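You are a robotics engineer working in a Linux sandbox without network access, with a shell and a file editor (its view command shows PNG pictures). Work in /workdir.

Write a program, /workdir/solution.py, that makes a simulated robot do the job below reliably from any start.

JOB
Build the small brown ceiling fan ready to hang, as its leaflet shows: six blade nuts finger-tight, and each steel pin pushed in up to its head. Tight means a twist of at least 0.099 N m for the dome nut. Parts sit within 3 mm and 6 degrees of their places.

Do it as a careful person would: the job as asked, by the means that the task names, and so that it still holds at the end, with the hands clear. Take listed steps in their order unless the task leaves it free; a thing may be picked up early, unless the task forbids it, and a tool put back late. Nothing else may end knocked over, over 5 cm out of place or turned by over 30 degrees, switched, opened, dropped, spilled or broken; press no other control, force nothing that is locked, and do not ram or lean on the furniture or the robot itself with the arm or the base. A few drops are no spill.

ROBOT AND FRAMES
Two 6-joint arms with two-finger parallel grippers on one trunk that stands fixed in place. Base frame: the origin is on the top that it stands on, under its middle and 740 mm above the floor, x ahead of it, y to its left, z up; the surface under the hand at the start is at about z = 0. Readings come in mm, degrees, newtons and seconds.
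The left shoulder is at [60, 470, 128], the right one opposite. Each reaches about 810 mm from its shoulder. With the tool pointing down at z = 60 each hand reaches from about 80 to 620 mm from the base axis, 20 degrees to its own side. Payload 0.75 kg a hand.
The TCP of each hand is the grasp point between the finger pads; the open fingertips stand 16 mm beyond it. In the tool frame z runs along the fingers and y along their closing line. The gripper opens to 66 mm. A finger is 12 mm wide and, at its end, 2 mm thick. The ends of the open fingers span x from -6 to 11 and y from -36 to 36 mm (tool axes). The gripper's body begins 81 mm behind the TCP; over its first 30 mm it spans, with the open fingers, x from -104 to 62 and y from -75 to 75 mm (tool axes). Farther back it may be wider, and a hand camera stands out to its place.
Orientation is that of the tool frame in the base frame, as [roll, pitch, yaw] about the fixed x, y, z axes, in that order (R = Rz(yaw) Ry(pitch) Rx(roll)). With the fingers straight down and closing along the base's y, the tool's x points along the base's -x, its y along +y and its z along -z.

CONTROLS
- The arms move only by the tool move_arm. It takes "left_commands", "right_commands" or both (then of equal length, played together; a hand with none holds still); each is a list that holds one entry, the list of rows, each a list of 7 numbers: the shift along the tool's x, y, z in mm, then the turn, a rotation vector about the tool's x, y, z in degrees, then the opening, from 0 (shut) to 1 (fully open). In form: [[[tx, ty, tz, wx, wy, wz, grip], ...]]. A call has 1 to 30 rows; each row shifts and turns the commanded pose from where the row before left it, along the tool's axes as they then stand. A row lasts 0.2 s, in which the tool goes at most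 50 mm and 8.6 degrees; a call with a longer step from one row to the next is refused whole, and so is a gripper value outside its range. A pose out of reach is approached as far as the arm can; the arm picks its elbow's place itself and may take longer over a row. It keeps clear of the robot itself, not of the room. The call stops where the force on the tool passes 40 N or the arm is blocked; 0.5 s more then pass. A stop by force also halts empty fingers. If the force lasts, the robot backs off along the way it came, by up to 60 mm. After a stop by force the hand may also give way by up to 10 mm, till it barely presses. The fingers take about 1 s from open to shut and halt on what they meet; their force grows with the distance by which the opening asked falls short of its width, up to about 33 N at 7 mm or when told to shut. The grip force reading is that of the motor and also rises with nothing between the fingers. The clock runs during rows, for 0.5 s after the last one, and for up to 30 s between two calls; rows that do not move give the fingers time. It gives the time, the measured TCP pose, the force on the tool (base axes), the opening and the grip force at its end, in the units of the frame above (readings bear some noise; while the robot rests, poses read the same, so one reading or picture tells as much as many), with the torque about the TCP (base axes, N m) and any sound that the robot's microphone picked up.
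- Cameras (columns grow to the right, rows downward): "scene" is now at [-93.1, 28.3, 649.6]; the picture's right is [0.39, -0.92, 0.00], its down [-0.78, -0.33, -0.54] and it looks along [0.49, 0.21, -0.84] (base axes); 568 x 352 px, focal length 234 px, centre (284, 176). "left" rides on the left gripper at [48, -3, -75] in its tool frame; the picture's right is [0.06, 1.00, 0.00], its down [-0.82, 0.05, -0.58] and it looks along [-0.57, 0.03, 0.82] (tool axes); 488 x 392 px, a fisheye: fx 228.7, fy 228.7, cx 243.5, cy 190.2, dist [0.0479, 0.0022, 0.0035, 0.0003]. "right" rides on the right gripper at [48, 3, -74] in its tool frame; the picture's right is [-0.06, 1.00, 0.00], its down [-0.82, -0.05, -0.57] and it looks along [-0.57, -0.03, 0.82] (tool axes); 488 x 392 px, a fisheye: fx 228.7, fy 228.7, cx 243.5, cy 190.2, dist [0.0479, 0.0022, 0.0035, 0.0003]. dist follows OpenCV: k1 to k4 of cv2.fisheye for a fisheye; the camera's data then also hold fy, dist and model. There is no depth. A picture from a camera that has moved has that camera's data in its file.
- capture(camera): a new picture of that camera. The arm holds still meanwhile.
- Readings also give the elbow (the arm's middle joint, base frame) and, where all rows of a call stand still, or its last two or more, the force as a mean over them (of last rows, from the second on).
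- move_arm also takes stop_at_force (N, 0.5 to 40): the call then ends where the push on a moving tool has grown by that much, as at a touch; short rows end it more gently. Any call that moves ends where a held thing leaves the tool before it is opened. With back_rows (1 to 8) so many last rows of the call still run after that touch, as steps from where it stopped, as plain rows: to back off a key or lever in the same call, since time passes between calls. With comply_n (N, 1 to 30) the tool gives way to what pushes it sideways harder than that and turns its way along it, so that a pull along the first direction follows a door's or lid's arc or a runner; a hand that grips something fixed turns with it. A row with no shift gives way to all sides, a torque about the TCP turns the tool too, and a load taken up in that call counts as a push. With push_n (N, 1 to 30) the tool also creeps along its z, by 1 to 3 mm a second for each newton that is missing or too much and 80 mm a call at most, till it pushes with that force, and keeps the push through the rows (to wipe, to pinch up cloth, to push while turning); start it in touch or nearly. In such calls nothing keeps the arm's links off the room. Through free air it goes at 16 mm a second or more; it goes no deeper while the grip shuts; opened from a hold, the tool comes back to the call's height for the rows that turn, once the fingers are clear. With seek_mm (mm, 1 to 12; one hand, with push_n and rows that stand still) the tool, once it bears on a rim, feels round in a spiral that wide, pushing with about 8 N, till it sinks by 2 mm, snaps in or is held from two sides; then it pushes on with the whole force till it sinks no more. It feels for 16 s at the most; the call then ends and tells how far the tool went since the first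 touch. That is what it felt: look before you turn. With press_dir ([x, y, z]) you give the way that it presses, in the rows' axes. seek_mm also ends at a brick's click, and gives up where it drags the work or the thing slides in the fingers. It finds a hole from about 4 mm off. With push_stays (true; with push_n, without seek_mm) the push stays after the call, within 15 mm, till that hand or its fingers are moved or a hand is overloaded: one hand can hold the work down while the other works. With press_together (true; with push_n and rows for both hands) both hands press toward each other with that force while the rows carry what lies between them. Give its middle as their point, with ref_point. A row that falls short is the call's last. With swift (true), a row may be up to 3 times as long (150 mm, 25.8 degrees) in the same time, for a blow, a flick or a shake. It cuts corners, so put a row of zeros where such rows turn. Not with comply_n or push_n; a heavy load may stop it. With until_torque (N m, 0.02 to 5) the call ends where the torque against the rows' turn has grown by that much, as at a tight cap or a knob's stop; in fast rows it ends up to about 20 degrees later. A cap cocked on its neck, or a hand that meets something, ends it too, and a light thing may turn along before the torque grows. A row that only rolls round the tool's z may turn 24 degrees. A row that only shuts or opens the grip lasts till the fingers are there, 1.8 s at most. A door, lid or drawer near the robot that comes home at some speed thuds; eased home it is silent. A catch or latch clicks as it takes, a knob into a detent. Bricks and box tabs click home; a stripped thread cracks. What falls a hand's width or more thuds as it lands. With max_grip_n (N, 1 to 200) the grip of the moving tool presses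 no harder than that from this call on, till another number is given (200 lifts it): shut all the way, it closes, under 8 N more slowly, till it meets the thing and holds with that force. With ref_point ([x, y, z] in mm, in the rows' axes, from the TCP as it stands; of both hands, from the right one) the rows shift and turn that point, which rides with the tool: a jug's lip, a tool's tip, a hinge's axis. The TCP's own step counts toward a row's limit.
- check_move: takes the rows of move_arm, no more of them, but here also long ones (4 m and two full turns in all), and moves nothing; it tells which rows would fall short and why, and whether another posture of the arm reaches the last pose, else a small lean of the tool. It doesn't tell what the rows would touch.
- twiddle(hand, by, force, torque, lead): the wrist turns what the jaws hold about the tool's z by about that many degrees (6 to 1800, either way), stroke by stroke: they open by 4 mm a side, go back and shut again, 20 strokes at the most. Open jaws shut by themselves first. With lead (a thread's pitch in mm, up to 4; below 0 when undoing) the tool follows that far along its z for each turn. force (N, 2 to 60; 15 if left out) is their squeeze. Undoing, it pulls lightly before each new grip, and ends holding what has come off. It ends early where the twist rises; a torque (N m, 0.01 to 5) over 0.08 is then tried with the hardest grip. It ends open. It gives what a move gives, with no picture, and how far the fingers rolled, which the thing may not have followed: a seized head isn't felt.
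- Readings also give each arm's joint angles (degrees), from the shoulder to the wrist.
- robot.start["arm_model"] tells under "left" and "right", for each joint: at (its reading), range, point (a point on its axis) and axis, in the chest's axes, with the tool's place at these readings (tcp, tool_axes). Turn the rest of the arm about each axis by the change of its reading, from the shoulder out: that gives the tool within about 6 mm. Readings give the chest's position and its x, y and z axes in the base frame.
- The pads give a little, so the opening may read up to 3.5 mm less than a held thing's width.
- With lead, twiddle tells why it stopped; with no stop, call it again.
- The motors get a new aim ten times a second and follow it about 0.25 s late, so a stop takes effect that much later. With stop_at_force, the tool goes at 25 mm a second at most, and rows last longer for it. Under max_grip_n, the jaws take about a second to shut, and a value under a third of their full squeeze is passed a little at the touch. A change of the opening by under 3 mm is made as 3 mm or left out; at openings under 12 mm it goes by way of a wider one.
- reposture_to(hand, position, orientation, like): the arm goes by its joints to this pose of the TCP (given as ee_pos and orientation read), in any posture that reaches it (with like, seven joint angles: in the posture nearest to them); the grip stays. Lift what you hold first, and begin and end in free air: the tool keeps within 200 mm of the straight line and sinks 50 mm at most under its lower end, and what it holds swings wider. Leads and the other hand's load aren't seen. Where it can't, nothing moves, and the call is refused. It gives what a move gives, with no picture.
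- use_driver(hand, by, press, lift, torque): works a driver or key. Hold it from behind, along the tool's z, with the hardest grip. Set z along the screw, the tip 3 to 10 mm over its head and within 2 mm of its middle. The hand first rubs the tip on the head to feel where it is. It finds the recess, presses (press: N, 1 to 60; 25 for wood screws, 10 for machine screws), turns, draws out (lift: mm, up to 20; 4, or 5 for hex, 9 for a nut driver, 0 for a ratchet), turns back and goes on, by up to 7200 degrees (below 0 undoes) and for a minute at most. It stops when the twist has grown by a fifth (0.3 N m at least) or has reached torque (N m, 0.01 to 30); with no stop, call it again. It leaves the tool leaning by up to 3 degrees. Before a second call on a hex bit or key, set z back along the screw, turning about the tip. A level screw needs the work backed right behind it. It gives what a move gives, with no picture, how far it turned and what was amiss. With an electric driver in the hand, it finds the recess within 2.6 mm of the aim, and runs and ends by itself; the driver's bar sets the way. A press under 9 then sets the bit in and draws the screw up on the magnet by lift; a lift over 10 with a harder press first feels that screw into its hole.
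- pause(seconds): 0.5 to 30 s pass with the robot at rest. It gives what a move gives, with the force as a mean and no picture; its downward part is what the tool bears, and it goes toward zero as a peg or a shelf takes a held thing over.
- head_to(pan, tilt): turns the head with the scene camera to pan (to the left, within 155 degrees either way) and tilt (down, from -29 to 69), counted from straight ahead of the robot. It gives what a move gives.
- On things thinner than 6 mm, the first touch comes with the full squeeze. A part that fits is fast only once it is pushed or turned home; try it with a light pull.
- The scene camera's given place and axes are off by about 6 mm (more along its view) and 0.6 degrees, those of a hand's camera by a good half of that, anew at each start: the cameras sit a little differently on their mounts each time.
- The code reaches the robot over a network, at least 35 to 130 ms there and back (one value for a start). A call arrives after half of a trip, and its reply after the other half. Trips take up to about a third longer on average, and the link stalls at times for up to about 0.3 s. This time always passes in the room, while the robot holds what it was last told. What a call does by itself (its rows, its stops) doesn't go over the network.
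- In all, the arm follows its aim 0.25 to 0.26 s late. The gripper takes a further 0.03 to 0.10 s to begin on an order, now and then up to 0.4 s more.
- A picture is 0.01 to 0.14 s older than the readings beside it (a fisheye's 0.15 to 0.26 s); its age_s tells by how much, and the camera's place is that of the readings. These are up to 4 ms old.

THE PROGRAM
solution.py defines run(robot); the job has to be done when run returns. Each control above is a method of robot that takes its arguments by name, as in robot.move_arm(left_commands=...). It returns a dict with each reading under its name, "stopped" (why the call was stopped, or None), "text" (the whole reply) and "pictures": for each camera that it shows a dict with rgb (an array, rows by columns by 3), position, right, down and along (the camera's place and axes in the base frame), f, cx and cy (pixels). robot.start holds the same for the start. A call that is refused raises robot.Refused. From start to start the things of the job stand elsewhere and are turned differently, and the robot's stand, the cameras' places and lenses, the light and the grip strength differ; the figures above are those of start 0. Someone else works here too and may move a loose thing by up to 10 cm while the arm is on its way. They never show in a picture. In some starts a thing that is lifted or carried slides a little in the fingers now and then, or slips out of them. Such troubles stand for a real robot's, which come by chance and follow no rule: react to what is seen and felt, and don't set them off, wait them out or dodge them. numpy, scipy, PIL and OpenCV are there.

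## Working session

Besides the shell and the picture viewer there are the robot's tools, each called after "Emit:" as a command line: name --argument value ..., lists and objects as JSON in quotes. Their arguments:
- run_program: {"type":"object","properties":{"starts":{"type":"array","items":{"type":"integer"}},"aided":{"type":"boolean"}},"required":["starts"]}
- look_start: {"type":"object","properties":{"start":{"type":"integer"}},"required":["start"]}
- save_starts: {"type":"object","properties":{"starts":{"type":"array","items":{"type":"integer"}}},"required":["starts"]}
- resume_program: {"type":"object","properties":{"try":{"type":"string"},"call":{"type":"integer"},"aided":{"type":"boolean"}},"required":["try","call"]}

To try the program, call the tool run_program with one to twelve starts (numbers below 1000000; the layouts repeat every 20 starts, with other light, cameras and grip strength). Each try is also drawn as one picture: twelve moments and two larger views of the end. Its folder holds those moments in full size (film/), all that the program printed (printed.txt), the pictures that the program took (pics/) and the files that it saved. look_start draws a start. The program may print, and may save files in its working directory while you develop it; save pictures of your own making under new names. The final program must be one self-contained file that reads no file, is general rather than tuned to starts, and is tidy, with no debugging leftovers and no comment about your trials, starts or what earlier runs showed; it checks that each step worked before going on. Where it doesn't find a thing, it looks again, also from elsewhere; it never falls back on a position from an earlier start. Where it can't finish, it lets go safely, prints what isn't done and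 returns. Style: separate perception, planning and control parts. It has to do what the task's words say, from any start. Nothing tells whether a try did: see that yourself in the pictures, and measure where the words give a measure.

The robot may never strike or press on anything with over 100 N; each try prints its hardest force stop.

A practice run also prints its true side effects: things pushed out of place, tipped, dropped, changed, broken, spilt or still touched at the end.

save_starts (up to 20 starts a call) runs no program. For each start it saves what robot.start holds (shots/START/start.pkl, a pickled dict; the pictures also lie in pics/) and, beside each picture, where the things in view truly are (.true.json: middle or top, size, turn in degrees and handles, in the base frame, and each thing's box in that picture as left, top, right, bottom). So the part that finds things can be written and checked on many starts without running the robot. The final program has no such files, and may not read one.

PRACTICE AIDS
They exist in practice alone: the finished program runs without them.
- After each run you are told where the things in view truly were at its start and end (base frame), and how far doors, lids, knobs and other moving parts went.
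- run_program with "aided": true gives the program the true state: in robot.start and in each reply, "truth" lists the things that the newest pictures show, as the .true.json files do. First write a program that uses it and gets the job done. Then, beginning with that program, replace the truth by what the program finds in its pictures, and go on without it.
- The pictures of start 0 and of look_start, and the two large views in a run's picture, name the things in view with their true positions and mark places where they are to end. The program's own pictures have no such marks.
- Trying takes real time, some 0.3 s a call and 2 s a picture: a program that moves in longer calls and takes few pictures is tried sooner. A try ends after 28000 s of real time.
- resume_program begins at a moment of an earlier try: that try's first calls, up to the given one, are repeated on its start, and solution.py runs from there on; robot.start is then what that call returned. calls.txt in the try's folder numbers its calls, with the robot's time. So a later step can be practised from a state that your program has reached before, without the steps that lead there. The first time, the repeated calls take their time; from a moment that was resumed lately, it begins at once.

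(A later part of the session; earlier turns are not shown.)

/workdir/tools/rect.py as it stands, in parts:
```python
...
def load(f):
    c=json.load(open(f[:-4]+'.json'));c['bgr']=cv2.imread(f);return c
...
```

View /workdir/start0/pics/000_scene.png

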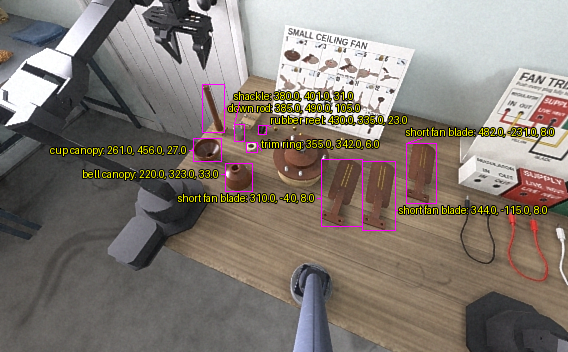

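```bash
cd /workdir; cat dev/ba.py dev/dims.py; cat dev/fing.py; cat dev/kfit.py
```

```text
import sys,pickle,cv2,numpy as np
sys.path.insert(0,'/workdir/dev');sys.path.insert(0,'/workdir/tools')
from kin import *
from scipy.optimize import least_squares
from scipy.sparse import lil_matrix
def views(f,side='left'):
    d=pickle.load(open(f,'rb'));L=d[1] if isinstance(d,tuple) else d;V=[];last=None
    for r in L:
        if 't' in r: last=r
        if side in r.get('pictures',{}) and 't' not in r:
            c=dict(r['pictures'][side]);c['R']=Rot.from_matrix(np.array([c['right'],c['down'],c['along']]).T).as_matrix();c['p']=np.array(c['position']);c['read']=last;c['truth']=r.get('truth');V.append(c)
    return V
def pq(c,q):
    r=np.hypot(q[...,0],q[...,1]);t=np.arctan2(r,q[...,2]);k=c['dist']
    td=t*(1+k[0]*t**2+k[1]*t**4+k[2]*t**6+k[3]*t**8)/np.maximum(r,1e-9)
    return np.stack([c['cx']+c['f']*td*q[...,0],c['cy']+c['fy']*td*q[...,1]],-1)
def proj(c,P): return pq(c,(np.asarray(P,float)-c['p'])@c['R'])
def ray(c,uv):
    uv=np.asarray(uv,float);x=(uv[...,0]-c['cx'])/c['f'];y=(uv[...,1]-c['cy'])/c['fy'];td=np.hypot(x,y)+1e-12;t=td.copy();k=c['dist']
    for _ in range(8): t=td/(1+k[0]*t**2+k[1]*t**4+k[2]*t**6+k[3]*t**8)
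    return np.stack([np.sin(t)*x/td,np.sin(t)*y/td,np.cos(t)],-1)@c['R'].T
def tri(V,obs):
    A=np.zeros((3,3));b=np.zeros(3)
    for i,uv in obs:
        d=ray(V[i],uv);M=np.eye(3)-np.outer(d,d);A+=M;b+=M@V[i]['p']
    return np.linalg.solve(A+1e-9*np.eye(3),b)
# fits dimensions of a parametrised mesh on pictures with known poses
import sys;sys.path[:0]=['/workdir/dev','/workdir/src']
from a_geometry import *
from ba import pq,proj,ray,tri,pickle
np.set_printoptions(precision=2,suppress=True,linewidth=200)
def hidden(eye,P,tris):
    if not len(tris) or not len(P): return np.zeros(len(P),bool)
    t=(tris-eye).astype(np.float32);n=np.cross(t[:,1]-t[:,0],t[:,2]-t[:,0]);d=(n*t[:,0]).sum(1);k=d<0;t,n,d=t[k],n[k],d[k];D=(P-eye).astype(np.float32)
    m=D@n.T<d
    for i in range(3): m&=D@np.cross(t[:,i],t[:,(i+1)%3]).T<=0
    return m.any(1)
def sample(c,M,extra=None,sp=2.5):
    e=M.edges;a,b,n1,n2=e[:,:3],e[:,3:6],e[:,6:9],e[:,9:12];v=unit(c['p']-(a+b)/2);f1=(n1*v).sum(1);f2=(n2*v).sum(1)
    sil=(f1>0)!=(f2>0);k=np.where(e[:,12]==2,f1>0.2,sil|((e[:,12]==1)&(f1>0)&(f2>0)));idx=np.nonzero(k)[0]
    L=np.linalg.norm(proj(c,a[idx])-proj(c,b[idx]),axis=1);L=np.minimum(L,400);cs=np.r_[0,np.cumsum(L)];s=np.arange(sp/2,cs[-1],sp);j=np.searchsorted(cs,s)-1;t=(s-cs[j])/L[j];i=idx[j]
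    P=a[i]+t[:,None]*(b[i]-a[i]);out=np.where(e[i,12:13]==2,n1[i],unit(n1[i]+n2[i]))
    tr=M.triangles if extra is None else np.vstack([M.triangles,extra])
    ok=~hidden(c['p'],P+0.2*out+0.3*v[i],tr);u=proj(c,P);ok&=(u[:,0]>5)&(u[:,0]<482)&(u[:,1]>5)&(u[:,1]<386)
    ui=np.clip(u.round().astype(int),0,[487,391]);ok&=c.get('mask',MASK)[ui[:,1],ui[:,0]]>0
    tg=unit(proj(c,P+0.01*unit(b[i]-a[i]))-u);n=np.c_[-tg[:,1],tg[:,0]]
    return i[ok],t[ok],u[ok],n[ok]
MASK=pickle.load(open('/workdir/dev/tracks0.pkl','rb'))[2]
def measure(c,u,n,sig):
    s=np.arange(-max(3,3*sig),max(3,3*sig)+.01,0.5);img=c.setdefault('sm',cv2.GaussianBlur(c['rgb'].astype(np.float32),(0,0),0.6))
    def at(o):
        q=(u[:,None]+(s+o)[None,:,None]*n[:,None]).astype(np.float32);return cv2.remap(img,q[...,0],q[...,1],cv2.INTER_CUBIC)
    g=np.linalg.norm(at(.5)-at(-.5),axis=2);pk=np.zeros_like(g,bool);pk[:,1:-1]=(g[:,1:-1]>g[:,:-2])&(g[:,1:-1]>=g[:,2:])
    w=pk*np.minimum(g,25)*np.exp(-s**2/2/sig**2);k=np.clip(w.argmax(1),1,len(s)-2);r=np.arange(len(u))
    a,b,d=g[r,k-1],g[r,k],g[r,k+1];off=s[k]+0.25*np.clip((a-d)/np.minimum(a-2*b+d,-1e-6),-1,1)
    return off,np.where(w.max(1)>0,np.clip((b-4)/15,0,1),0)
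def fitdims(make,par,V,free,sigs=(4,3,2,1.5,1,1,.8),extra=None,maxd=1e9):
    par=dict(par)
    for sig in sigs:
        M=make(par);Ms=[make({**par,k:par[k]+0.003}) for k in free];J=[];r=[];W=[]
        for c in V:
            if np.linalg.norm(M.triangles.reshape(-1,3).mean(0)-c['p'])>maxd: continue
            i,t,u,n=sample(c,M,extra)
            if len(i)<5: continue
            off,w=measure(c,u,n,sig)
            J.append(np.stack([((proj(c,m.edges[i,:3]+t[:,None]*(m.edges[i,3:6]-m.edges[i,:3]))-u)*n).sum(1)/0.003 if len(m.edges)==len(M.edges) else 0*off for m in Ms],1));r.append(off);W.append(w)
        J=np.vstack(J);r=np.concatenate(r);W=np.concatenate(W);J[abs(J)>30]=0;d=np.zeros(len(free))
        for _ in range(5):
            w=W/(1+((r-J@d)/(0.7*sig))**2)**2;H=J.T@(w[:,None]*J)+np.eye(len(free))*2;d=np.linalg.solve(H,J.T@(w*r))
        for k,x in zip(free,d): par[k]+=x
    print({k:round(float(v),2) for k,v in par.items()},'n',len(r),'med',np.median(abs(r[W>0.3])).round(2))
    return par
def show(M,V,out,size=150,s=3,cols=4,n=8,centre=None,pick=None,extra=None):
    ce=M.triangles.reshape(-1,3);ce=(ce.min(0)+ce.max(0))/2 if centre is None else np.array(centre);L=[]
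    for k,c in enumerate(V):
        i,t,u,_=sample(c,M,extra,sp=2)
        if len(u)>10: L.append((len(u),k,u))
    L=sorted(L,key=lambda x:-x[0])[:n] if pick is None else [l for l in L if l[1] in pick];ims=[]
    for _,k,u in L:
        c=V[k];m=proj(c,ce);A=np.array([[-s,0,s*size/2+s*m[0]],[0,-s,s*size/2+s*m[1]]],float);im=cv2.warpAffine(c['rgb'][...,::-1].copy(),A,(int(size*s),int(size*s)),flags=cv2.INTER_CUBIC)
        for p in u@A[:,:2].T+A[:,2]: cv2.circle(im,tuple(p.round().astype(int)),0,(0,255,0),-1)
        cv2.putText(im,str(k),(3,14),0,.5,(0,255,255));ims.append(im)
    while len(ims)%cols: ims.append(ims[0]*0)
    cv2.imwrite(out,np.vstack([np.hstack(ims[i:i+cols]) for i in range(0,len(ims),cols)]))
def motor(p):
    M=lathe([(0,30),(60,30),(p['R'],p['zr']),(p['R'],p['zd']),(p['rd'],p['zd']),(p['rd'],p['z1']),(p['rm'],p['z2']),(p['rc'],p['z3']),(p['rc'],p['zc']),(p['rs'],p['zc']),(p['rs'],p['zt']-p['ch']),(p['rs']-p['ch'],p['zt']),(0,p['zt'])],0,48)
    for a in (0,120,240):
        for y in (-1,1): M=M+lathe([(0,p['zd']),(p['sr'],p['zd']),(p['sr'],p['sz']-1),(p['sr']-1,p['sz']),(0,p['sz'])],1,12).at(turn(z=a)@shift(-p['sx'],y*p['sy']))
    for y in (-1,1): M=M+hole(p['hr'],0,p['rs']).at(shift(z=p['hz'])@turn(x=90*y))
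    return M.at(shift(p['x'],p['y'])@turn(z=p['yaw']))
PM=dict(x=335,y=150,yaw=0,R=88,zr=66,zd=76,rd=48,z1=92,rm=30,z2=101,z3=105,rc=11,zc=114,rs=7,zt=138,ch=1.5,sr=3,sz=92,sx=68,sy=20,hr=3.3,hz=126)
PM=dict(x=335,y=150,yaw=0,R=88,zr=64,zd=72,rd=50,z1=86,rm=30,z2=95,z3=98,rc=12,zc=110,rs=7.5,zt=138,ch=1.7,sr=3.75,sz=88.5,sx=68.48,sy=22.25,hr=3.3,hz=125.2)
def placed(f): return lambda p:f(p).at(shift(p['x'],p['y'],p.get('z',0))@turn(z=p.get('yaw',0)))
BR,ST,BS,BK,CR,DK,YL=range(7)
def blade(p):
    # origin between the holes, underside; x toward the tip
    M=box((p['x0'],p['x1']),(-p['w'],p['w']),(0,p['t']),BR)
    for y in(-1,1): M=M+hole(p['hr'],DK).at(shift(0,y*p['hy'],p['t']))
    M=M+hull([(x,y*p['nw'],z) for x,z in[(p['a0'],p['az']),(p['a0'],0),(p['a1'],p['h']),(p['a2'],p['h2']),(p['a3'],p['h3']),(p['a3'],0)] for y in(-1,1)],BR)
    out=[(p['b0'],p['bw0']),(p['b1'],p['bw1']),(p['b2'],p['bw2']),(p['b3'],p['bw3']),(p['b4'],p['bw4'])]
    M=M+hull([(x,y*s,z) for x,y in out for s in(-1,1) for z in(0,p['bt'])],BR)
    for s in(-1,1):
        y=s*p['sy'];M=M+mark([(p['s0'],y-p['sw'],p['bt']),(p['s1'],y-p['sw'],p['bt']),(p['s1'],y+p['sw'],p['bt']),(p['s0'],y+p['sw'],p['bt'])],EZ,YL)
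    return M
PB=dict(x0=-11,x1=12,w=34,t=5,hr=4.4,hy=22.25,nw=12,a0=12,az=5,a1=20,h=16,a2=60,h2=16,a3=110,h3=3,b0=62,bw0=27,b1=70,bw1=34,b2=205,bw2=40,b3=224,bw3=32,b4=233,bw4=10,bt=2,sy=6,sw=1.3,s0=125,s1=212)
def bell(p): return lathe([(p['ri'],0),(p['R'],0),(p['r1'],p['z1']),(p['r2'],p['z2']),(p['r3'],p['z3']),(p['rn'],p['z4']),(p['rn'],p['H']),(p['ri'],p['H']),(p['ri'],0)],BR)
PBe=dict(ri=12,R=45,r1=43,z1=10,r2=38,z2=30,r3=29,z3=48,rn=18,z4=56,H=66)
def cup(p): return lathe([(p['ri'],0),(p['rn'],0),(p['rn'],p['z1']),(p['r2'],p['z2']),(p['R'],p['z3']),(p['R'],p['H']),(p['Ri'],p['H']),(p['Ri'],p['z4']),(p['ri'],p['z5']),(p['ri'],0)],BR)
PC=dict(ri=12,rn=18,z1=10,r2=34,z2=24,R=44,z3=42,H=54,Ri=40,z4=43,z5=14)
def ring(p): return lathe([(p['ri'],0),(p['R'],0),(p['R'],p['H']),(p['ri'],p['H']),(p['ri'],0)],CR)
PR=dict(ri=12,R=18,H=12)
def rod(p):
    M=lathe([(0,0),(p['R'],0),(p['R'],p['z1']),(p['r'],p['z1']),(p['r'],p['H']-p['ch']),(p['r']-p['ch'],p['H']),(0,p['H'])],BR)
    for y in(-1,1): M=M+hole(p['hr'],DK,p['R']).at(shift(z=p['h1'])@turn(x=90*y))+hole(p['hr'],DK,p['r']).at(shift(z=p['h2'])@turn(x=90*y))
    return M
PRo=dict(R=14,z1=40,r=11,H=190,ch=2,hr=3.4,h1=15,h2=177)
def pin(p): return lathe([(0,-p['hl']),(p['R'],-p['hl']),(p['R'],0),(p['r'],0),(p['r'],p['l1']),(p['rt'],p['l']),(0,p['l'])],ST,16).at(turn(x=90))
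PP=dict(hl=10,R=6.5,r=3,l1=34,l=38,rt=1)
def reel(p): return lathe([(p['ri'],-p['w']),(p['r0'],-p['w']),(p['R'],-p['w1']),(p['R'],-p['w2']),(p['r'],-p['w3']),(p['r'],p['w3']),(p['R'],p['w2']),(p['R'],p['w1']),(p['r0'],p['w']),(p['ri'],p['w']),(p['ri'],-p['w'])],BK,24).at(turn(x=90))
PRe=dict(ri=3.6,w=9.5,r0=14,R=15,w1=9,w2=6.5,r=10,w3=2.5)
def nut(p): return lathe([(0,0),(p['R'],0),(p['R'],p['h']),(0,p['h'])],BS,6)+lathe([(0,p['h']),(p['r'],p['h']),(p['r1'],p['z1']),(p['r2'],p['z2']),(0,p['H'])],BS,16)
PN=dict(R=7.5,h=8,r=6.2,r1=5.5,z1=11.5,r2=3,z2=14,H=15)
def shackle(p):
    M=lathe([(0,0),(p['R'],0),(p['R'],p['z1']),(0,p['z1'])],ST)
    for s in(-1,1):
        M=M+box((-p['cx'],p['cx']),(s*p['yi'],s*p['yo']),(p['z0'],p['H']),ST)
        M=M+hull([(s*x,y*p['yo'],z) for x,z in[(0,p['z0']),(p['cx'],p['z0']),(p['cx'],p['zv']),(0,p['zb'])] for y in(-1,1)],ST)
        M=M+hole(p['hr'],DK,p['R']).at(shift(z=p['h1'])@turn(x=90*s))+hole(p['hr'],DK).at(shift(0,-s*p['yo'],p['h2'])@turn(x=90*s))+hole(p['hr'],DK).at(shift(0,s*p['yi'],p['h2'])@turn(x=90*s))
    return M
PS=dict(R=14,z1=30,cx=14,yi=11,yo=14,z0=29,H=61,zv=38,zb=31,hr=3.4,h1=13,h2=49)
from dims import *
from ba import views,rpy
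import glob
VS=[]
def cv(c,r,side,g):
    T=inv(pose(r[side+'_ee_pos'],rpy(r[side+'_orientation'])))@pose(c['position'],np.array([c['right'],c['down'],c['along']]).T)
    return {**c,'p':T[:3,3],'R':T[:3,:3],'w':r[side+'_gripper_width'],'g':g,'sm':cv2.GaussianBlur(c['rgb'].astype(np.float32),(0,0),0.7)}
for s in range(20):
    st=pickle.load(open(f'/workdir/shots/{s}/start.pkl','rb'))
    for k,side in enumerate(('left','right')): VS.append(cv(st['pictures'][side],st,side,2*s+k))
for s,f,n in[(0,'007_start0',5),(2,'007_start2',5),(3,'007_start3',5),(2,'008_start2',6)]:
    for v in views(f'/workdir/runs/{f}/log.pkl')[-n:]: VS.append(cv(v,v['read'],'left',2*s))
print([(np.mean([v['p'] for v in VS[k:40:2]],0),rotvec(Rotation.from_matrix([v['R'] for v in VS[k:40:2]]).mean().as_matrix())) for k in(0,1)], np.std([v['p'] for v in VS[0:40:2]],0),np.std([[v['f'],v['cx'],v['cy']] for v in VS[0:40:2]],0))
X=np.array([[7.8,.4,16.5],[-1,.4,14],[-25.6,7.2,-55],[17,9,-38],[26,16,-48.]]);segs=[(0,1,0.15,.85),(1,2,0.03,.85),(0,4,0.03,.6),(0,3,0.05,.7)];O=np.zeros((40,3))
def pts(X,v,o):
    P=[];Q=[]
    for a,b,t0,t1 in segs[:3 if v['w']>25 else 4]:
        for t in np.linspace(t0,t1,6 if b==1 else 16):
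            for s in(-1,1): P.append((X[a]+t*(X[b]-X[a])+[0,v['w']/2,0])*[1,s,1]);Q.append((X[b]-X[a])*[1,s,1])
    return np.array(P)-o,np.array(Q)
for sig in(10,8,6,4,3,2,1.5,1,1):
    J=[];r=[];W=[]
    for v in VS:
        o=O[v['g']];P,Q=pts(X,v,o);u=proj(v,P);tg=unit(proj(v,P+1e-3*Q)-u);n=np.c_[-tg[:,1],tg[:,0]];off,w=measure(v,u,n,sig);j=np.zeros((len(u),15+120))
        for k in range(15): Y=X.copy();Y.flat[k]+=.01;j[:,k]=((proj(v,pts(Y,v,o)[0])-u)*n).sum(1)/.01
        for k in range(3): j[:,15+3*v['g']+k]=((proj(v,P-np.eye(3)[k]*.01)-u)*n).sum(1)/.01
        J.append(j);r.append(off);W.append(w*(v['w']>3))
    J=np.vstack(J);r=np.concatenate(r);W=np.concatenate(W);d=np.zeros(135);pr=np.r_[[.3 if sig<5 else 1e3]*15,[.02]*120]
    for _ in range(6):
        w=W/(1+((r-J@d)/(0.6*sig))**2)**2;d=np.linalg.solve(J.T@(w[:,None]*J)+np.diag(pr),J.T@(w*r)-pr*np.r_[np.zeros(15),O.ravel()])
    X+=d[:15].reshape(5,3);O+=d[15:].reshape(40,3)
print(X,np.median(abs(r)),O.mean(0),O.std(0),O[[0,4,6]],sep='\n')
ims=[]
for v in [VS[0],VS[7],VS[18],VS[-3]]:
    im=cv2.resize(v['rgb'][...,::-1],None,fx=2,fy=2)
    for p in proj(v,pts(X,v,O[v['g']])[0])*2+.5: cv2.circle(im,tuple(p.round().astype(int)),1,(0,255,0),-1)
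    ims.append(im[250:,:][::-1,::-1][:,100:880])
cv2.imwrite('/workdir/view/a.png',np.vstack([np.hstack(ims[:2]),np.hstack(ims[2:])]))
from ba import *
np.set_printoptions(precision=2,suppress=True,linewidth=200,floatmode='fixed',sign=' ')
def frames(K,q):
    R=np.eye(3);t=np.zeros(3);A=[];P=[]
    for i in range(6):
        A.append(R@K.ax[i]);P.append(R@K.pt[i]+t)
        Ri=rv(K.ax[i]*(q[i]-K.at[i]));t=t+R@(K.pt[i]-Ri@K.pt[i]);R=R@Ri
    return np.array(A),np.array(P),R@K.tcp+t,R@K.R
def grav(K,q):
    A,P,p,R=frames(K,q)
    pts=[((P[1]+P[2])/2,1.2,2),((P[2]+P[3])/2,1.0,3),(P[4],0.45,4),(p+R@np.array([-5,0,-120]),0.9,6)]
    return np.array([sum(np.cross((c-P[j])/1000,[0,0,-9.81*m])@A[j] for c,m,n in pts if n>j) for j in range(6)])
for s in '023':
    V=pickle.load(open(f'V{s}.pkl','rb'))[:60];st=pickle.load(open(f'/workdir/shots/{s}/start.pkl','rb'));K=Kin(st,'left')
    Q=np.array([K.ik(np.array(v['read']['left_ee_pos']),rpy(v['read']['left_orientation']),np.array(v['read']['left_joint angles'])[[0,1,3,4,5,6]]) for v in V])
    G=np.array([grav(K,q) for q in Q]);S=np.sign(np.diff(Q,axis=0,prepend=Q[:1]))
    Rc=Rot.from_matrix([rpy(v['read']['left_orientation']).T@v['R0'] for v in V]).mean().as_matrix();tc=np.array([rpy(v['read']['left_orientation']).T@(v['p0']-v['read']['left_ee_pos']) for v in V]);print(s,'mount',tc.mean(0),tc.std(0));tc=tc.mean(0)
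    def res(x,mode):
        out=[]
        for v,q,g,sg in zip(V,Q,G,S):
            dq=x[:6].copy()
            if 'g' in mode: dq+=x[16:22]*g
            if 'h' in mode: dq+=x[22:28]*sg
            if 'b' in mode: dq+=x[28:34]*np.tanh(g/0.05)
            if 'e' in mode: dq+=x[34:40]*np.sin(np.radians(q))+x[40:46]*np.cos(np.radians(q))
            p,R=K.fk(q+dq);pc=p+R@(tc+x[6:9]);Rr=R@Rc@rv(x[9:12])
            c=np.array([335,150,0]);pt=rv([0,0,x[12]])@(v['p']-c)*(1+x[13]/100)+c+[x[14],x[15],0];Rt=rv([0,0,x[12]])@v['R']
            out.append(np.r_[(pc-pt),logR(Rr@Rt.T)*4])
        return np.r_[np.ravel(out),x[:6]/3,x[6:9]/3,x[9:12]*2,x[12:16]*(0.01 if s=='0' else 1),x[16:]/3]
    for mode in ['','g','gh','gb','ghb','ghbe']:
        r=least_squares(res,np.zeros(46),args=(mode,),loss='soft_l1',max_nfev=8);e=r.fun[:360].reshape(60,6);x=r.x
        print(mode.ljust(5),'res',e[:,:3].std(0),e[:,3:].std(0)/4,'dq',x[:6],'cam',x[6:12],'sim',x[12:16])
        if mode in('ghb',): print('   g',x[16:22],'h',x[22:28],'b',x[28:34])
```

```bash
cd /workdir; cat solution.py; cat tools/*.py; ls runs/008_start2 runs/008_start2/pics | head -80; python3 -c "
import pickle
s=pickle.load(open('shots/0/start.pkl','rb'))
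for k,v in s.items():
    if k=='pictures':
        for c,p in v.items(): print(c,{a:(b if a!='rgb' else b.shape) for a,b in p.items()})
    else: print(k,v)
"
```

```text
import numpy as np, cv2, pickle, time
from scipy.spatial.transform import Rotation as Rot

def rpy(a): return Rot.from_euler('xyz', a, degrees=True).as_matrix()
def rv(v): return Rot.from_rotvec(np.asarray(v,float), degrees=True).as_matrix()
DOWN = np.diag([-1.,1,-1])
def tool(yaw=0,pitch=0,roll=0):
    # pitch>0: fingers lean forward (along yaw direction)
    return rv([0,0,yaw])@rv([0,-pitch,0])@DOWN@rv([0,0,roll])
LOG=[]
class Arm:
    def __init__(s,robot,side):
        s.r=robot;s.side=side;s.last=robot.start;s.grip=1.0
    @property
    def p(s): return np.array(s.last[s.side+'_ee_pos'])
    @property
    def R(s): return rpy(s.last[s.side+'_orientation'])
    def rows(s,rows,**k):
        s.last=s.r.move_arm(**{s.side+'_commands':[[[float(x) for x in r] for r in rows]]},**k)
        LOG.append({a:b for a,b in s.last.items() if a!='pictures'})
        return s.last
    def plan(s,p0,R0,p,R,step=30,ang=7):
        w=Rot.from_matrix(R0.T@R).as_rotvec(degrees=True)
        n=int(max(1,np.ceil(np.linalg.norm(p-p0)/step),np.ceil(np.linalg.norm(w)/ang)))
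        rows=[]
        for i in range(n):
            Ri=R0@rv(w*i/n)
            rows.append([*(Ri.T@(p-p0)/n),*(w/n),s.grip])
        return rows
    def go(s,p,R=None,**k):
        p=np.array(p,float);R=s.R if R is None else R
        rows=s.plan(s.p,s.R,p,R)
        while rows:
            r=s.rows(rows[:30],**k);rows=rows[30:]
        e=Rot.from_matrix(s.R@R.T).as_rotvec(degrees=True)
        print(s.side,'go',p.round(1),'err',(s.p-p).round(1),e.round(1),'F',r[s.side+'_wrist_force'],r['stopped'],'J',r[s.side+'_joint angles'],list(r.get('pictures',{})))
        return r
    def snap(s,cam=None):
        r=s.r.capture(camera=cam or s.side)
        LOG.append(r)
        return r
def run(robot):
    L=Arm(robot,'left');R=Arm(robot,'right')
    def mk(A):
        S={'p':A.p,'R':A.R}
        def to(p,R):
            p=np.array(p,float);rows=A.plan(S['p'],S['R'],p,R)+[[0,0,0,0,0,0,A.grip]]*3
            while rows: A.rows(rows[:30]);rows=rows[30:]
            S['p']=p;S['R']=R
            if A.last['stopped']:print('STOP',p,A.last['stopped'])
        return to
    l,r=mk(L),mk(R)
    l([330,150,260],tool(-90,0)); r([330,-120,330],tool(90,55))
    for g in (1,0):
        L.grip=g
        for yaw in (-180,-135,-90,-45,0,90)[::1 if g else -1]:
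            l([330,150,260],tool(yaw,0));R.snap()
    pickle.dump((robot.start,LOG),open('log.pkl','wb'))
import sys,cv2,numpy as np
# crop.py out scale cols file:x0,y0,w,h (coordinates in the picture turned by 180)
out,s,cols=sys.argv[1],float(sys.argv[2]),int(sys.argv[3]);ims=[]
for a in sys.argv[4:]:
    f,b=a.split(':');x,y,w,h=map(int,b.split(','))
    im=cv2.imread(f)[::-1,::-1][y:y+h,x:x+w]
    ims.append(cv2.resize(im,None,fx=s,fy=s,interpolation=cv2.INTER_CUBIC))
h=max(i.shape[0] for i in ims);w=max(i.shape[1] for i in ims)
rows=-(-len(ims)//cols);M=np.zeros((h*rows,w*cols,3),np.uint8)
for k,i in enumerate(ims): M[k//cols*h:k//cols*h+i.shape[0],k%cols*w:k%cols*w+i.shape[1]]=i
cv2.imwrite(out,M)
import sys,cv2,numpy as np
# mont.py out cols scale rot files...
out,cols,s,rot=sys.argv[1],int(sys.argv[2]),float(sys.argv[3]),int(sys.argv[4])
ims=[]
for f in sys.argv[5:]:
    im=cv2.imread(f)
    if rot: im=im[::-1,::-1].copy()
    im=cv2.resize(im,None,fx=s,fy=s,interpolation=cv2.INTER_CUBIC if s>=1 else cv2.INTER_AREA)
    cv2.putText(im,f.split('/')[-1][:-4],(3,14),0,0.5,(0,255,255),1);ims.append(im)
h=max(i.shape[0] for i in ims);w=max(i.shape[1] for i in ims)
rows=-(-len(ims)//cols);M=np.zeros((h*rows,w*cols,3),np.uint8)
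for k,i in enumerate(ims): M[k//cols*h:k//cols*h+i.shape[0],k%cols*w:k%cols*w+i.shape[1]]=i
cv2.imwrite(out,M)
import cv2,numpy as np,json
def load(f):
    c=json.load(open(f[:-4]+'.json'));c['bgr']=cv2.imread(f);return c
def proj(c,P):
    M=np.array([c['right'],c['down'],c['along']]);q=(np.asarray(P,float)-c['position'])@M.T
    if 'dist' not in c: return np.stack([c['cx']+c['f']*q[...,0]/q[...,2],c['cy']+c['f']*q[...,1]/q[...,2]],-1)
    r=np.hypot(q[...,0],q[...,1]);t=np.arctan2(r,q[...,2]);k=c['dist']
    td=t*(1+k[0]*t**2+k[1]*t**4+k[2]*t**6+k[3]*t**8)/np.maximum(r,1e-9)
    return np.stack([c['cx']+c['f']*td*q[...,0],c['cy']+c['fy']*td*q[...,1]],-1)
def rect(c,o,u,v,w,h,s):
    X,Y=np.meshgrid(np.arange(int(w*s))/s,np.arange(int(h*s))/s)
    uv=proj(c,np.array(o)+X[...,None]*np.array(u)+Y[...,None]*np.array(v)).astype(np.float32)
    return cv2.remap(c['bgr'],uv[...,0],uv[...,1],cv2.INTER_CUBIC)
import sys,cv2
f,x0,y0,x1,y1,s=sys.argv[1],*map(int,sys.argv[2:7])
im=cv2.imread(f)[y0:y1,x0:x1]
cv2.imwrite(sys.argv[7] if len(sys.argv)>7 else '/workdir/view/z.png',cv2.resize(im,None,fx=s,fy=s,interpolation=cv2.INTER_CUBIC))
runs/008_start2:
calls.txt
film
film.png
log.pkl
pics
printed.txt
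solution.py

runs/008_start2/pics:
000_left.json
000_left.png
000_right.json
000_right.png
000_scene.json
000_scene.png
004_left.json
004_left.png
006_left.json
006_left.png
008_left.json
008_left.png
011_left.json
011_left.png
013_left.json
013_left.png
015_left.json
015_left.png
018_left.json
018_left.png
020_left.json
020_left.png
023_left.json
023_left.png
025_left.json
025_left.png
027_left.json
027_left.png
030_left.json
030_left.png
034_left.json
034_left.png
036_left.json
036_left.png
038_left.json
038_left.png
041_left.json
041_left.png
045_left.json
045_left.png
047_left.json
047_left.png
049_left.json
049_left.png
052_left.json
052_left.png
054_left.json
054_left.png
058_left.json
058_left.png
060_left.json
060_left.png
063_left.json
063_left.png
065_left.json
065_left.png
067_left.json
067_left.png
070_left.json
070_left.png
072_left.json
072_left.png
074_left.json
074_left.png
077_left.json
077_left.png
079_left.json
079_left.png
082_left.json
082_left.png
stopped None
text t: 0.0
left_ee_pos: [326.7, 452.8, 324.1]
left_orientation: [179.9, -0.7, 180.0]
left_wrist_force: [0.0, 0.1, -0.2]
left_torque: [0.0, 0.01, 0.01]
left_gripper_width: 66.1
left_grip_force: 0.1
left_joint angles: [3.7, -14.3, 0.0, 86.8, -0.1, 108.2, 3.7]
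left_elbow: [43.9, 471.0, 432.9]
right_ee_pos: [300.6, -469.6, 324.9]
right_orientation: [-180.0, -0.7, 179.9]
right_wrist_force: [0.6, -0.3, 0.3]
right_torque: [0.02, -0.02, -0.02]
right_gripper_width: 66.1
right_grip_force: 0.0
right_joint angles: [0.1, -19.1, 0.0, 90.9, 0.0, 109.0, 0.2]
right_elbow: [18.1, -470.1, 431.1]
chest position: [0.0, -0.0, 127.9]
chest axes: [[1.0, 0.0, 0.0], [0.0, 1.0, 0.0], [0.0, 0.0, 1.0]]
head pan, tilt: [22.9, 57.5]
t 0.0
left_ee_pos [326.7, 452.8, 324.1]
left_orientation [179.9, -0.7, 180.0]
left_wrist_force [0.0, 0.1, -0.2]
left_torque [0.0, 0.01, 0.01]
left_gripper_width 66.1
left_grip_force 0.1
left_joint angles [3.7, -14.3, 0.0, 86.8, -0.1, 108.2, 3.7]
left_elbow [43.9, 471.0, 432.9]
right_ee_pos [300.6, -469.6, 324.9]
right_orientation [-180.0, -0.7, 179.9]
right_wrist_force [0.6, -0.3, 0.3]
right_torque [0.02, -0.02, -0.02]
right_gripper_width 66.1
right_grip_force 0.0
right_joint angles [0.1, -19.1, 0.0, 90.9, 0.0, 109.0, 0.2]
right_elbow [18.1, -470.1, 431.1]
chest position [0.0, -0.0, 127.9]
chest axes [[1.0, 0.0, 0.0], [0.0, 1.0, 0.0], [0.0, 0.0, 1.0]]
head pan, tilt [22.9, 57.5]
scene {'position': array([-93.1,  28.3, 649.6]), 'right': array([ 0.3895, -0.921 ,  0.    ]), 'down': array([-0.7769, -0.3286, -0.5371]), 'along': array([ 0.4946,  0.2092, -0.8435]), 'f': 234.0, 'cx': 284.0, 'cy': 176.0, 'age_s': 0.029, 'rgb': (352, 568, 3)}
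right {'position': array([ 253.5, -465.2,  399.4]), 'right': array([ 6.210e-02,  9.981e-01, -4.000e-04]), 'down': array([ 0.8246, -0.051 ,  0.5633]), 'along': array([ 0.5622, -0.0354, -0.8262]), 'f': 228.7, 'cx': 243.5, 'cy': 190.2, 'fy': 228.7, 'dist': array([0.0479, 0.0022, 0.0035, 0.0003]), 'model': 'fisheye', 'age_s': 0.217, 'rgb': (392, 488, 3)}
left {'position': array([279.4, 450.2, 398. ]), 'right': array([-0.0595,  0.9982,  0.0037]), 'down': array([0.8247, 0.0471, 0.5636]), 'along': array([ 0.5624,  0.0366, -0.826 ]), 'f': 228.7, 'cx': 243.5, 'cy': 190.2, 'fy': 228.7, 'dist': array([0.0479, 0.0022, 0.0035, 0.0003]), 'model': 'fisheye', 'age_s': 0.2, 'rgb': (392, 488, 3)}
arm_model {'left': {'at': [3.73, -14.27, 0.0, 86.78, -0.08, 108.24, 3.69], 'range': [[-175.0, 175.0], [-104.0, 70.0], [0.0, 0.0], [2.0, 178.0], [-175.0, 175.0], [-105.0, 126.0], [-175.0, 175.0]], 'point': [[60.0, 470.0, -48.0], [60.0, 470.0, 0.0], [60.0, 470.0, 0.0], [43.8, 471.1, 305.5], [234.2, 458.6, 365.6], [329.3, 452.4, 395.6], [328.0, 452.7, 290.9]], 'axis': [[0.0, 0.0, -1.0], [0.0651, 0.9979, 0.0], [0.0, 0.0, 0.0], [0.0651, 0.9979, 0.0], [-0.9518, 0.062, -0.3005], [0.0646, 0.9979, 0.0013], [0.013, -0.0021, 0.9999]], 'slides': [False, False, False, False, False, False, False], 'tcp': [326.8, 452.9, 195.9], 'tool_axes': [[-0.9999, -0.0005, 0.0122], [-0.0004, 1.0, 0.0022], [-0.0122, 0.0021, -0.9999]]}, 'right': {'at': [0.13, -19.09, 0.0, 90.9, -0.04, 108.95, 0.17], 'range': [[-175.0, 175.0], [-104.0, 70.0], [0.0, 0.0], [2.0, 178.0], [-175.0, 175.0], [-105.0, 126.0], [-175.0, 175.0]], 'point': [[60.0, -470.0, -48.0], [60.0, -470.0, 0.0], [60.0, -470.0, 0.0], [18.2, -470.1, 303.0], [208.2, -469.7, 365.5], [303.2, -469.4, 396.7], [301.8, -469.5, 291.9]], 'axis': [[0.0, 0.0, 1.0], [-0.0023, 1.0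, 0.0], [0.0, 0.0, 0.0], [-0.0023, 1.0, 0.0], [0.95, 0.0022, 0.3122], [-0.0021, 1.0, -0.0006], [-0.0133, -0.0007, -0.9999]], 'slides': [False, False, False, False, False, False, False], 'tcp': [300.6, -469.6, 196.9], 'tool_axes': [[-0.9999, 0.0016, 0.0125], [0.0016, 1.0, -0.0007], [-0.0125, -0.0007, -0.9999]]}}
```

```bash
cd /workdir; python3 tools/mont.py view/a.png 4 0.8 1 runs/008_start2/pics/0{04,11,18,25,34,41,49,58,65,72,79,82}_left.png; ls pics start0 start0/*; cat runs/009_start2/printed.txt | head -30
```

```text
pics:

start0:
pics

start0/pics:
000_left.json
000_left.png
000_right.json
000_right.png
000_scene.json
000_scene.png
```

View /workdir/view/a.png

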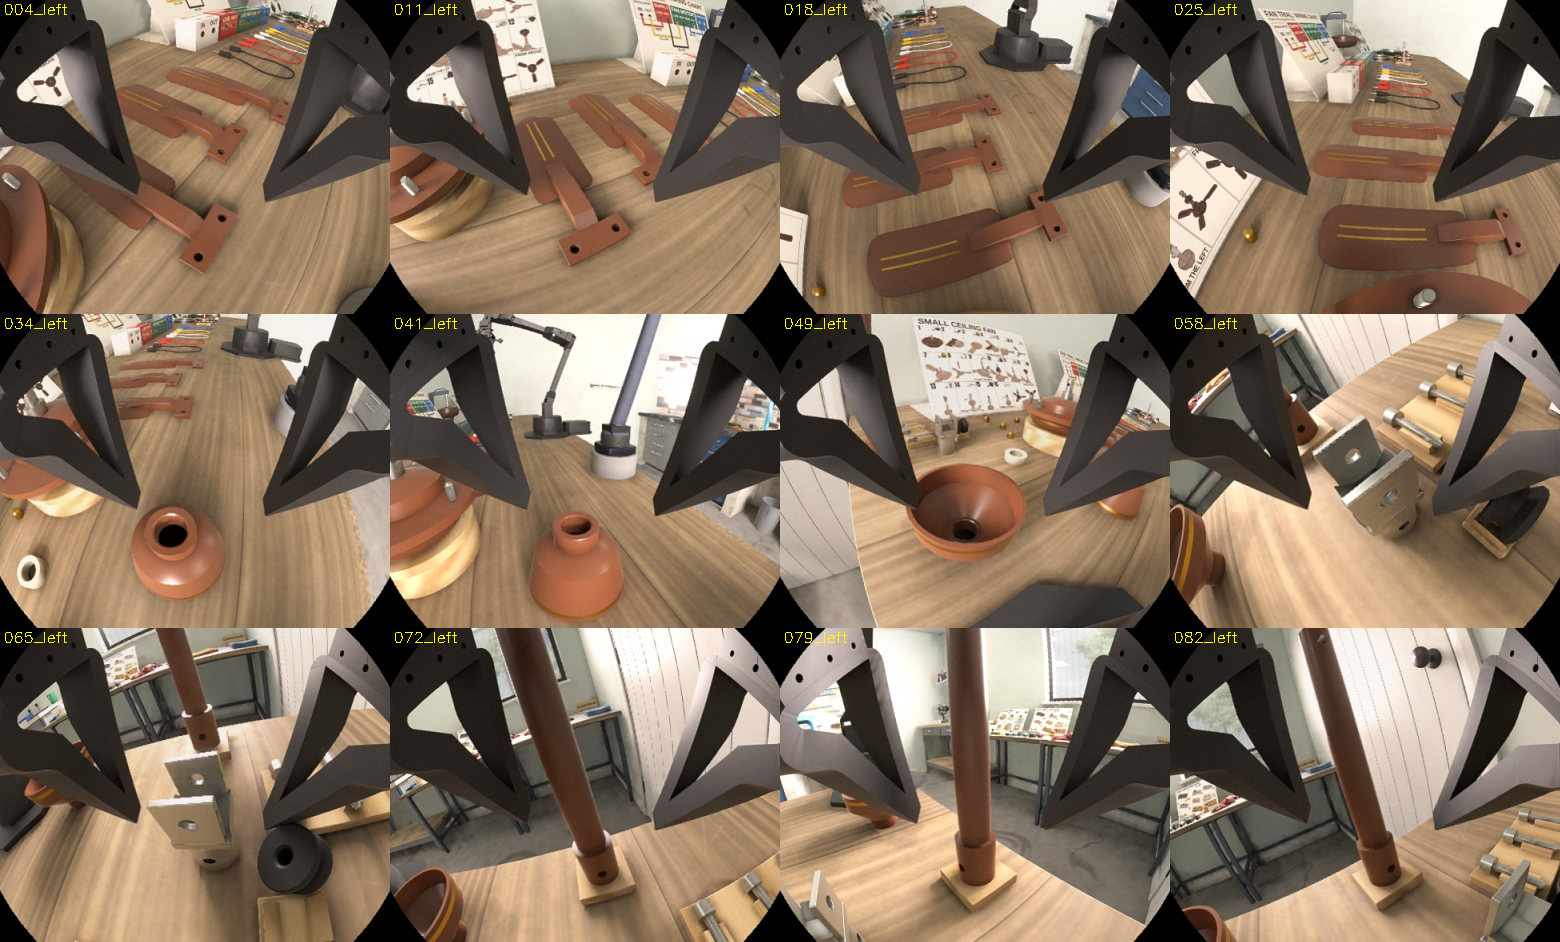

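```bash
cd /workdir; python3 - <<'E'
import json,glob
for s in (0,):
    seen={}
    for f in glob.glob(f'shots/{s}/pics/*.true.json'):
        d=json.load(open(f))
        for t in (d if isinstance(d,list) else d.get('things',d)):
            print(f[-16:],{k:v for k,v in t.items() if k!='box'})
E
ls view; ls runs/003_start0/pics | head -40
```

```text
_scene.true.json {'name': 'short fan blade', 'centre': [310.0, -4.0, 8.0], 'size': [244.0, 80.0, 16.0], 'yaw': -1.0, 'tilt': 0, 'foot_top_z': [0.0, 16.0]}
_scene.true.json {'name': 'short fan blade', 'centre': [344.0, -115.0, 8.0], 'size': [244.0, 80.0, 16.0], 'yaw': 2.0, 'tilt': 0, 'foot_top_z': [0.0, 16.0]}
_scene.true.json {'name': 'short fan blade', 'centre': [482.0, -231.0, 8.0], 'size': [244.0, 80.0, 16.0], 'yaw': -1.0, 'tilt': 0, 'foot_top_z': [0.0, 16.0]}
_scene.true.json {'name': 'down rod', 'centre': [385.0, 490.0, 105.0], 'size': [28.0, 28.0, 190.0], 'yaw': -90.0, 'tilt': 0, 'foot_top_z': [10.0, 200.0]}
_scene.true.json {'name': 'steel pin', 'centre': [440.0, 410.0, 15.0], 'size': [13.0, 13.0, 48.0], 'yaw': -177.0, 'tilt': 90, 'foot_top_z': [8.0, 21.0]}
_scene.true.json {'name': 'bell canopy', 'centre': [220.0, 323.0, 33.0], 'size': [90.0, 90.0, 66.0], 'yaw': -90.0, 'tilt': 0, 'foot_top_z': [0.0, 66.0]}
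_scene.true.json {'name': 'trim ring', 'centre': [355.0, 342.0, 6.0], 'size': [36.0, 36.0, 12.0], 'yaw': -76.0, 'tilt': 0, 'foot_top_z': [0.0, 12.0]}
_scene.true.json {'name': 'cup canopy', 'centre': [261.0, 456.0, 27.0], 'size': [88.0, 88.0, 54.0], 'yaw': -79.0, 'tilt': 0, 'foot_top_z': [0.0, 54.0]}
_scene.true.json {'name': 'shackle', 'centre': [380.0, 401.0, 31.0], 'size': [28.0, 28.0, 61.0], 'yaw': -59.0, 'tilt': 0, 'foot_top_z': [0.0, 61.0]}
_scene.true.json {'name': 'steel pin', 'centre': [480.0, 410.0, 15.0], 'size': [13.0, 13.0, 48.0], 'yaw': -3.0, 'tilt': 90, 'foot_top_z': [8.0, 21.0]}
_scene.true.json {'name': 'rubber reel', 'centre': [430.0, 335.0, 23.0], 'size': [30.0, 30.0, 19.0], 'yaw': 0.0, 'tilt': 90, 'foot_top_z': [8.0, 38.0]}
_scene.true.json {'name': 'steel pin', 'centre': [520.0, 410.0, 15.0], 'size': [13.0, 13.0, 48.0], 'yaw': -177.0, 'tilt': 90, 'foot_top_z': [8.0, 21.0]}
_scene.true.json {'name': 'dome nut', 'centre': [393.0, 209.0, 8.0], 'size': [13.0, 15.0, 15.0], 'yaw': -83.0, 'tilt': 0, 'foot_top_z': [0.0, 15.0]}
_scene.true.json {'name': 'dome nut', 'centre': [468.0, 296.0, 8.0], 'size': [13.0, 15.0, 15.0], 'yaw': -92.0, 'tilt': 0, 'foot_top_z': [0.0, 15.0]}
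_scene.true.json {'name': 'dome nut', 'centre': [497.0, 230.0, 8.0], 'size': [13.0, 15.0, 15.0], 'yaw': -88.0, 'tilt': 0, 'foot_top_z': [0.0, 15.0]}
_scene.true.json {'name': 'dome nut', 'centre': [474.0, 196.0, 8.0], 'size': [13.0, 15.0, 15.0], 'yaw': -126.0, 'tilt': 0, 'foot_top_z': [0.0, 15.0]}
_right.true.json {'name': 'short fan blade', 'centre': [310.0, -4.0, 8.0], 'size': [244.0, 80.0, 16.0], 'yaw': -1.0, 'tilt': 0, 'foot_top_z': [0.0, 16.0]}
_right.true.json {'name': 'short fan blade', 'centre': [344.0, -115.0, 8.0], 'size': [244.0, 80.0, 16.0], 'yaw': 2.0, 'tilt': 0, 'foot_top_z': [0.0, 16.0]}
_right.true.json {'name': 'short fan blade', 'centre': [482.0, -231.0, 8.0], 'size': [244.0, 80.0, 16.0], 'yaw': -1.0, 'tilt': 0, 'foot_top_z': [0.0, 16.0]}
_right.true.json {'name': 'down rod', 'centre': [385.0, 490.0, 105.0], 'size': [28.0, 28.0, 190.0], 'yaw': -90.0, 'tilt': 0, 'foot_top_z': [10.0, 200.0]}
_right.true.json {'name': 'steel pin', 'centre': [440.0, 410.0, 15.0], 'size': [13.0, 13.0, 48.0], 'yaw': -177.0, 'tilt': 90, 'foot_top_z': [8.0, 21.0]}
_right.true.json {'name': 'bell canopy', 'centre': [220.0, 323.0, 33.0], 'size': [90.0, 90.0, 66.0], 'yaw': -90.0, 'tilt': 0, 'foot_top_z': [0.0, 66.0]}
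_right.true.json {'name': 'trim ring', 'centre': [355.0, 342.0, 6.0], 'size': [36.0, 36.0, 12.0], 'yaw': -76.0, 'tilt': 0, 'foot_top_z': [0.0, 12.0]}
_right.true.json {'name': 'cup canopy', 'centre': [261.0, 456.0, 27.0], 'size': [88.0, 88.0, 54.0], 'yaw': -79.0, 'tilt': 0, 'foot_top_z': [0.0, 54.0]}
_right.true.json {'name': 'shackle', 'centre': [380.0, 401.0, 31.0], 'size': [28.0, 28.0, 61.0], 'yaw': -59.0, 'tilt': 0, 'foot_top_z': [0.0, 61.0]}
_right.true.json {'name': 'steel pin', 'centre': [480.0, 410.0, 15.0], 'size': [13.0, 13.0, 48.0], 'yaw': -3.0, 'tilt': 90, 'foot_top_z': [8.0, 21.0]}
_right.true.json {'name': 'rubber reel', 'centre': [430.0, 335.0, 23.0], 'size': [30.0, 30.0, 19.0], 'yaw': 0.0, 'tilt': 90, 'foot_top_z': [8.0, 38.0]}
_right.true.json {'name': 'steel pin', 'centre': [520.0, 410.0, 15.0], 'size': [13.0, 13.0, 48.0], 'yaw': -177.0, 'tilt': 90, 'foot_top_z': [8.0, 21.0]}
_right.true.json {'name': 'dome nut', 'centre': [393.0, 209.0, 8.0], 'size': [13.0, 15.0, 15.0], 'yaw': -83.0, 'tilt': 0, 'foot_top_z': [0.0, 15.0]}
_right.true.json {'name': 'dome nut', 'centre': [468.0, 296.0, 8.0], 'size': [13.0, 15.0, 15.0], 'yaw': -92.0, 'tilt': 0, 'foot_top_z': [0.0, 15.0]}
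_right.true.json {'name': 'dome nut', 'centre': [497.0, 230.0, 8.0], 'size': [13.0, 15.0, 15.0], 'yaw': -88.0, 'tilt': 0, 'foot_top_z': [0.0, 15.0]}
_right.true.json {'name': 'dome nut', 'centre': [474.0, 196.0, 8.0], 'size': [13.0, 15.0, 15.0], 'yaw': -126.0, 'tilt': 0, 'foot_top_z': [0.0, 15.0]}
0_left.true.json {'name': 'short fan blade', 'centre': [310.0, -4.0, 8.0], 'size': [244.0, 80.0, 16.0], 'yaw': -1.0, 'tilt': 0, 'foot_top_z': [0.0, 16.0]}
0_left.true.json {'name': 'short fan blade', 'centre': [344.0, -115.0, 8.0], 'size': [244.0, 80.0, 16.0], 'yaw': 2.0, 'tilt': 0, 'foot_top_z': [0.0, 16.0]}
0_left.true.json {'name': 'short fan blade', 'centre': [482.0, -231.0, 8.0], 'size': [244.0, 80.0, 16.0], 'yaw': -1.0, 'tilt': 0, 'foot_top_z': [0.0, 16.0]}
0_left.true.json {'name': 'down rod', 'centre': [385.0, 490.0, 105.0], 'size': [28.0, 28.0, 190.0], 'yaw': -90.0, 'tilt': 0, 'foot_top_z': [10.0, 200.0]}
0_left.true.json {'name': 'steel pin', 'centre': [440.0, 410.0, 15.0], 'size': [13.0, 13.0, 48.0], 'yaw': -177.0, 'tilt': 90, 'foot_top_z': [8.0, 21.0]}
0_left.true.json {'name': 'bell canopy', 'centre': [220.0, 323.0, 33.0], 'size': [90.0, 90.0, 66.0], 'yaw': -90.0, 'tilt': 0, 'foot_top_z': [0.0, 66.0]}
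0_left.true.json {'name': 'trim ring', 'centre': [355.0, 342.0, 6.0], 'size': [36.0, 36.0, 12.0], 'yaw': -76.0, 'tilt': 0, 'foot_top_z': [0.0, 12.0]}
0_left.true.json {'name': 'cup canopy', 'centre': [261.0, 456.0, 27.0], 'size': [88.0, 88.0, 54.0], 'yaw': -79.0, 'tilt': 0, 'foot_top_z': [0.0, 54.0]}
0_left.true.json {'name': 'shackle', 'centre': [380.0, 401.0, 31.0], 'size': [28.0, 28.0, 61.0], 'yaw': -59.0, 'tilt': 0, 'foot_top_z': [0.0, 61.0]}
0_left.true.json {'name': 'steel pin', 'centre': [480.0, 410.0, 15.0], 'size': [13.0, 13.0, 48.0], 'yaw': -3.0, 'tilt': 90, 'foot_top_z': [8.0, 21.0]}
0_left.true.json {'name': 'rubber reel', 'centre': [430.0, 335.0, 23.0], 'size': [30.0, 30.0, 19.0], 'yaw': 0.0, 'tilt': 90, 'foot_top_z': [8.0, 38.0]}
0_left.true.json {'name': 'steel pin', 'centre': [520.0, 410.0, 15.0], 'size': [13.0, 13.0, 48.0], 'yaw': -177.0, 'tilt': 90, 'foot_top_z': [8.0, 21.0]}
0_left.true.json {'name': 'dome nut', 'centre': [393.0, 209.0, 8.0], 'size': [13.0, 15.0, 15.0], 'yaw': -83.0, 'tilt': 0, 'foot_top_z': [0.0, 15.0]}
0_left.true.json {'name': 'dome nut', 'centre': [468.0, 296.0, 8.0], 'size': [13.0, 15.0, 15.0], 'yaw': -92.0, 'tilt': 0, 'foot_top_z': [0.0, 15.0]}
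0_left.true.json {'name': 'dome nut', 'centre': [497.0, 230.0, 8.0], 'size': [13.0, 15.0, 15.0], 'yaw': -88.0, 'tilt': 0, 'foot_top_z': [0.0, 15.0]}
0_left.true.json {'name': 'dome nut', 'centre': [474.0, 196.0, 8.0], 'size': [13.0, 15.0, 15.0], 'yaw': -126.0, 'tilt': 0, 'foot_top_z': [0.0, 15.0]}
a.png
b.png
c.png
mask.png
000_left.json
000_left.png
000_right.json
000_right.png
000_scene.json
000_scene.png
004_left.json
004_left.png
007_left.json
007_left.png
009_left.json
009_left.png
011_left.json
011_left.png
014_left.json
014_left.png
016_left.json
016_left.png
018_left.json
018_left.png
020_left.json
020_left.png
```

```bash
cd /workdir; python3 tools/mont.py view/a.png 3 1.0 1 runs/003_start0/pics/0{04,07,09,11,14,16,18,20}_left.png
```

```text
(no output)
```

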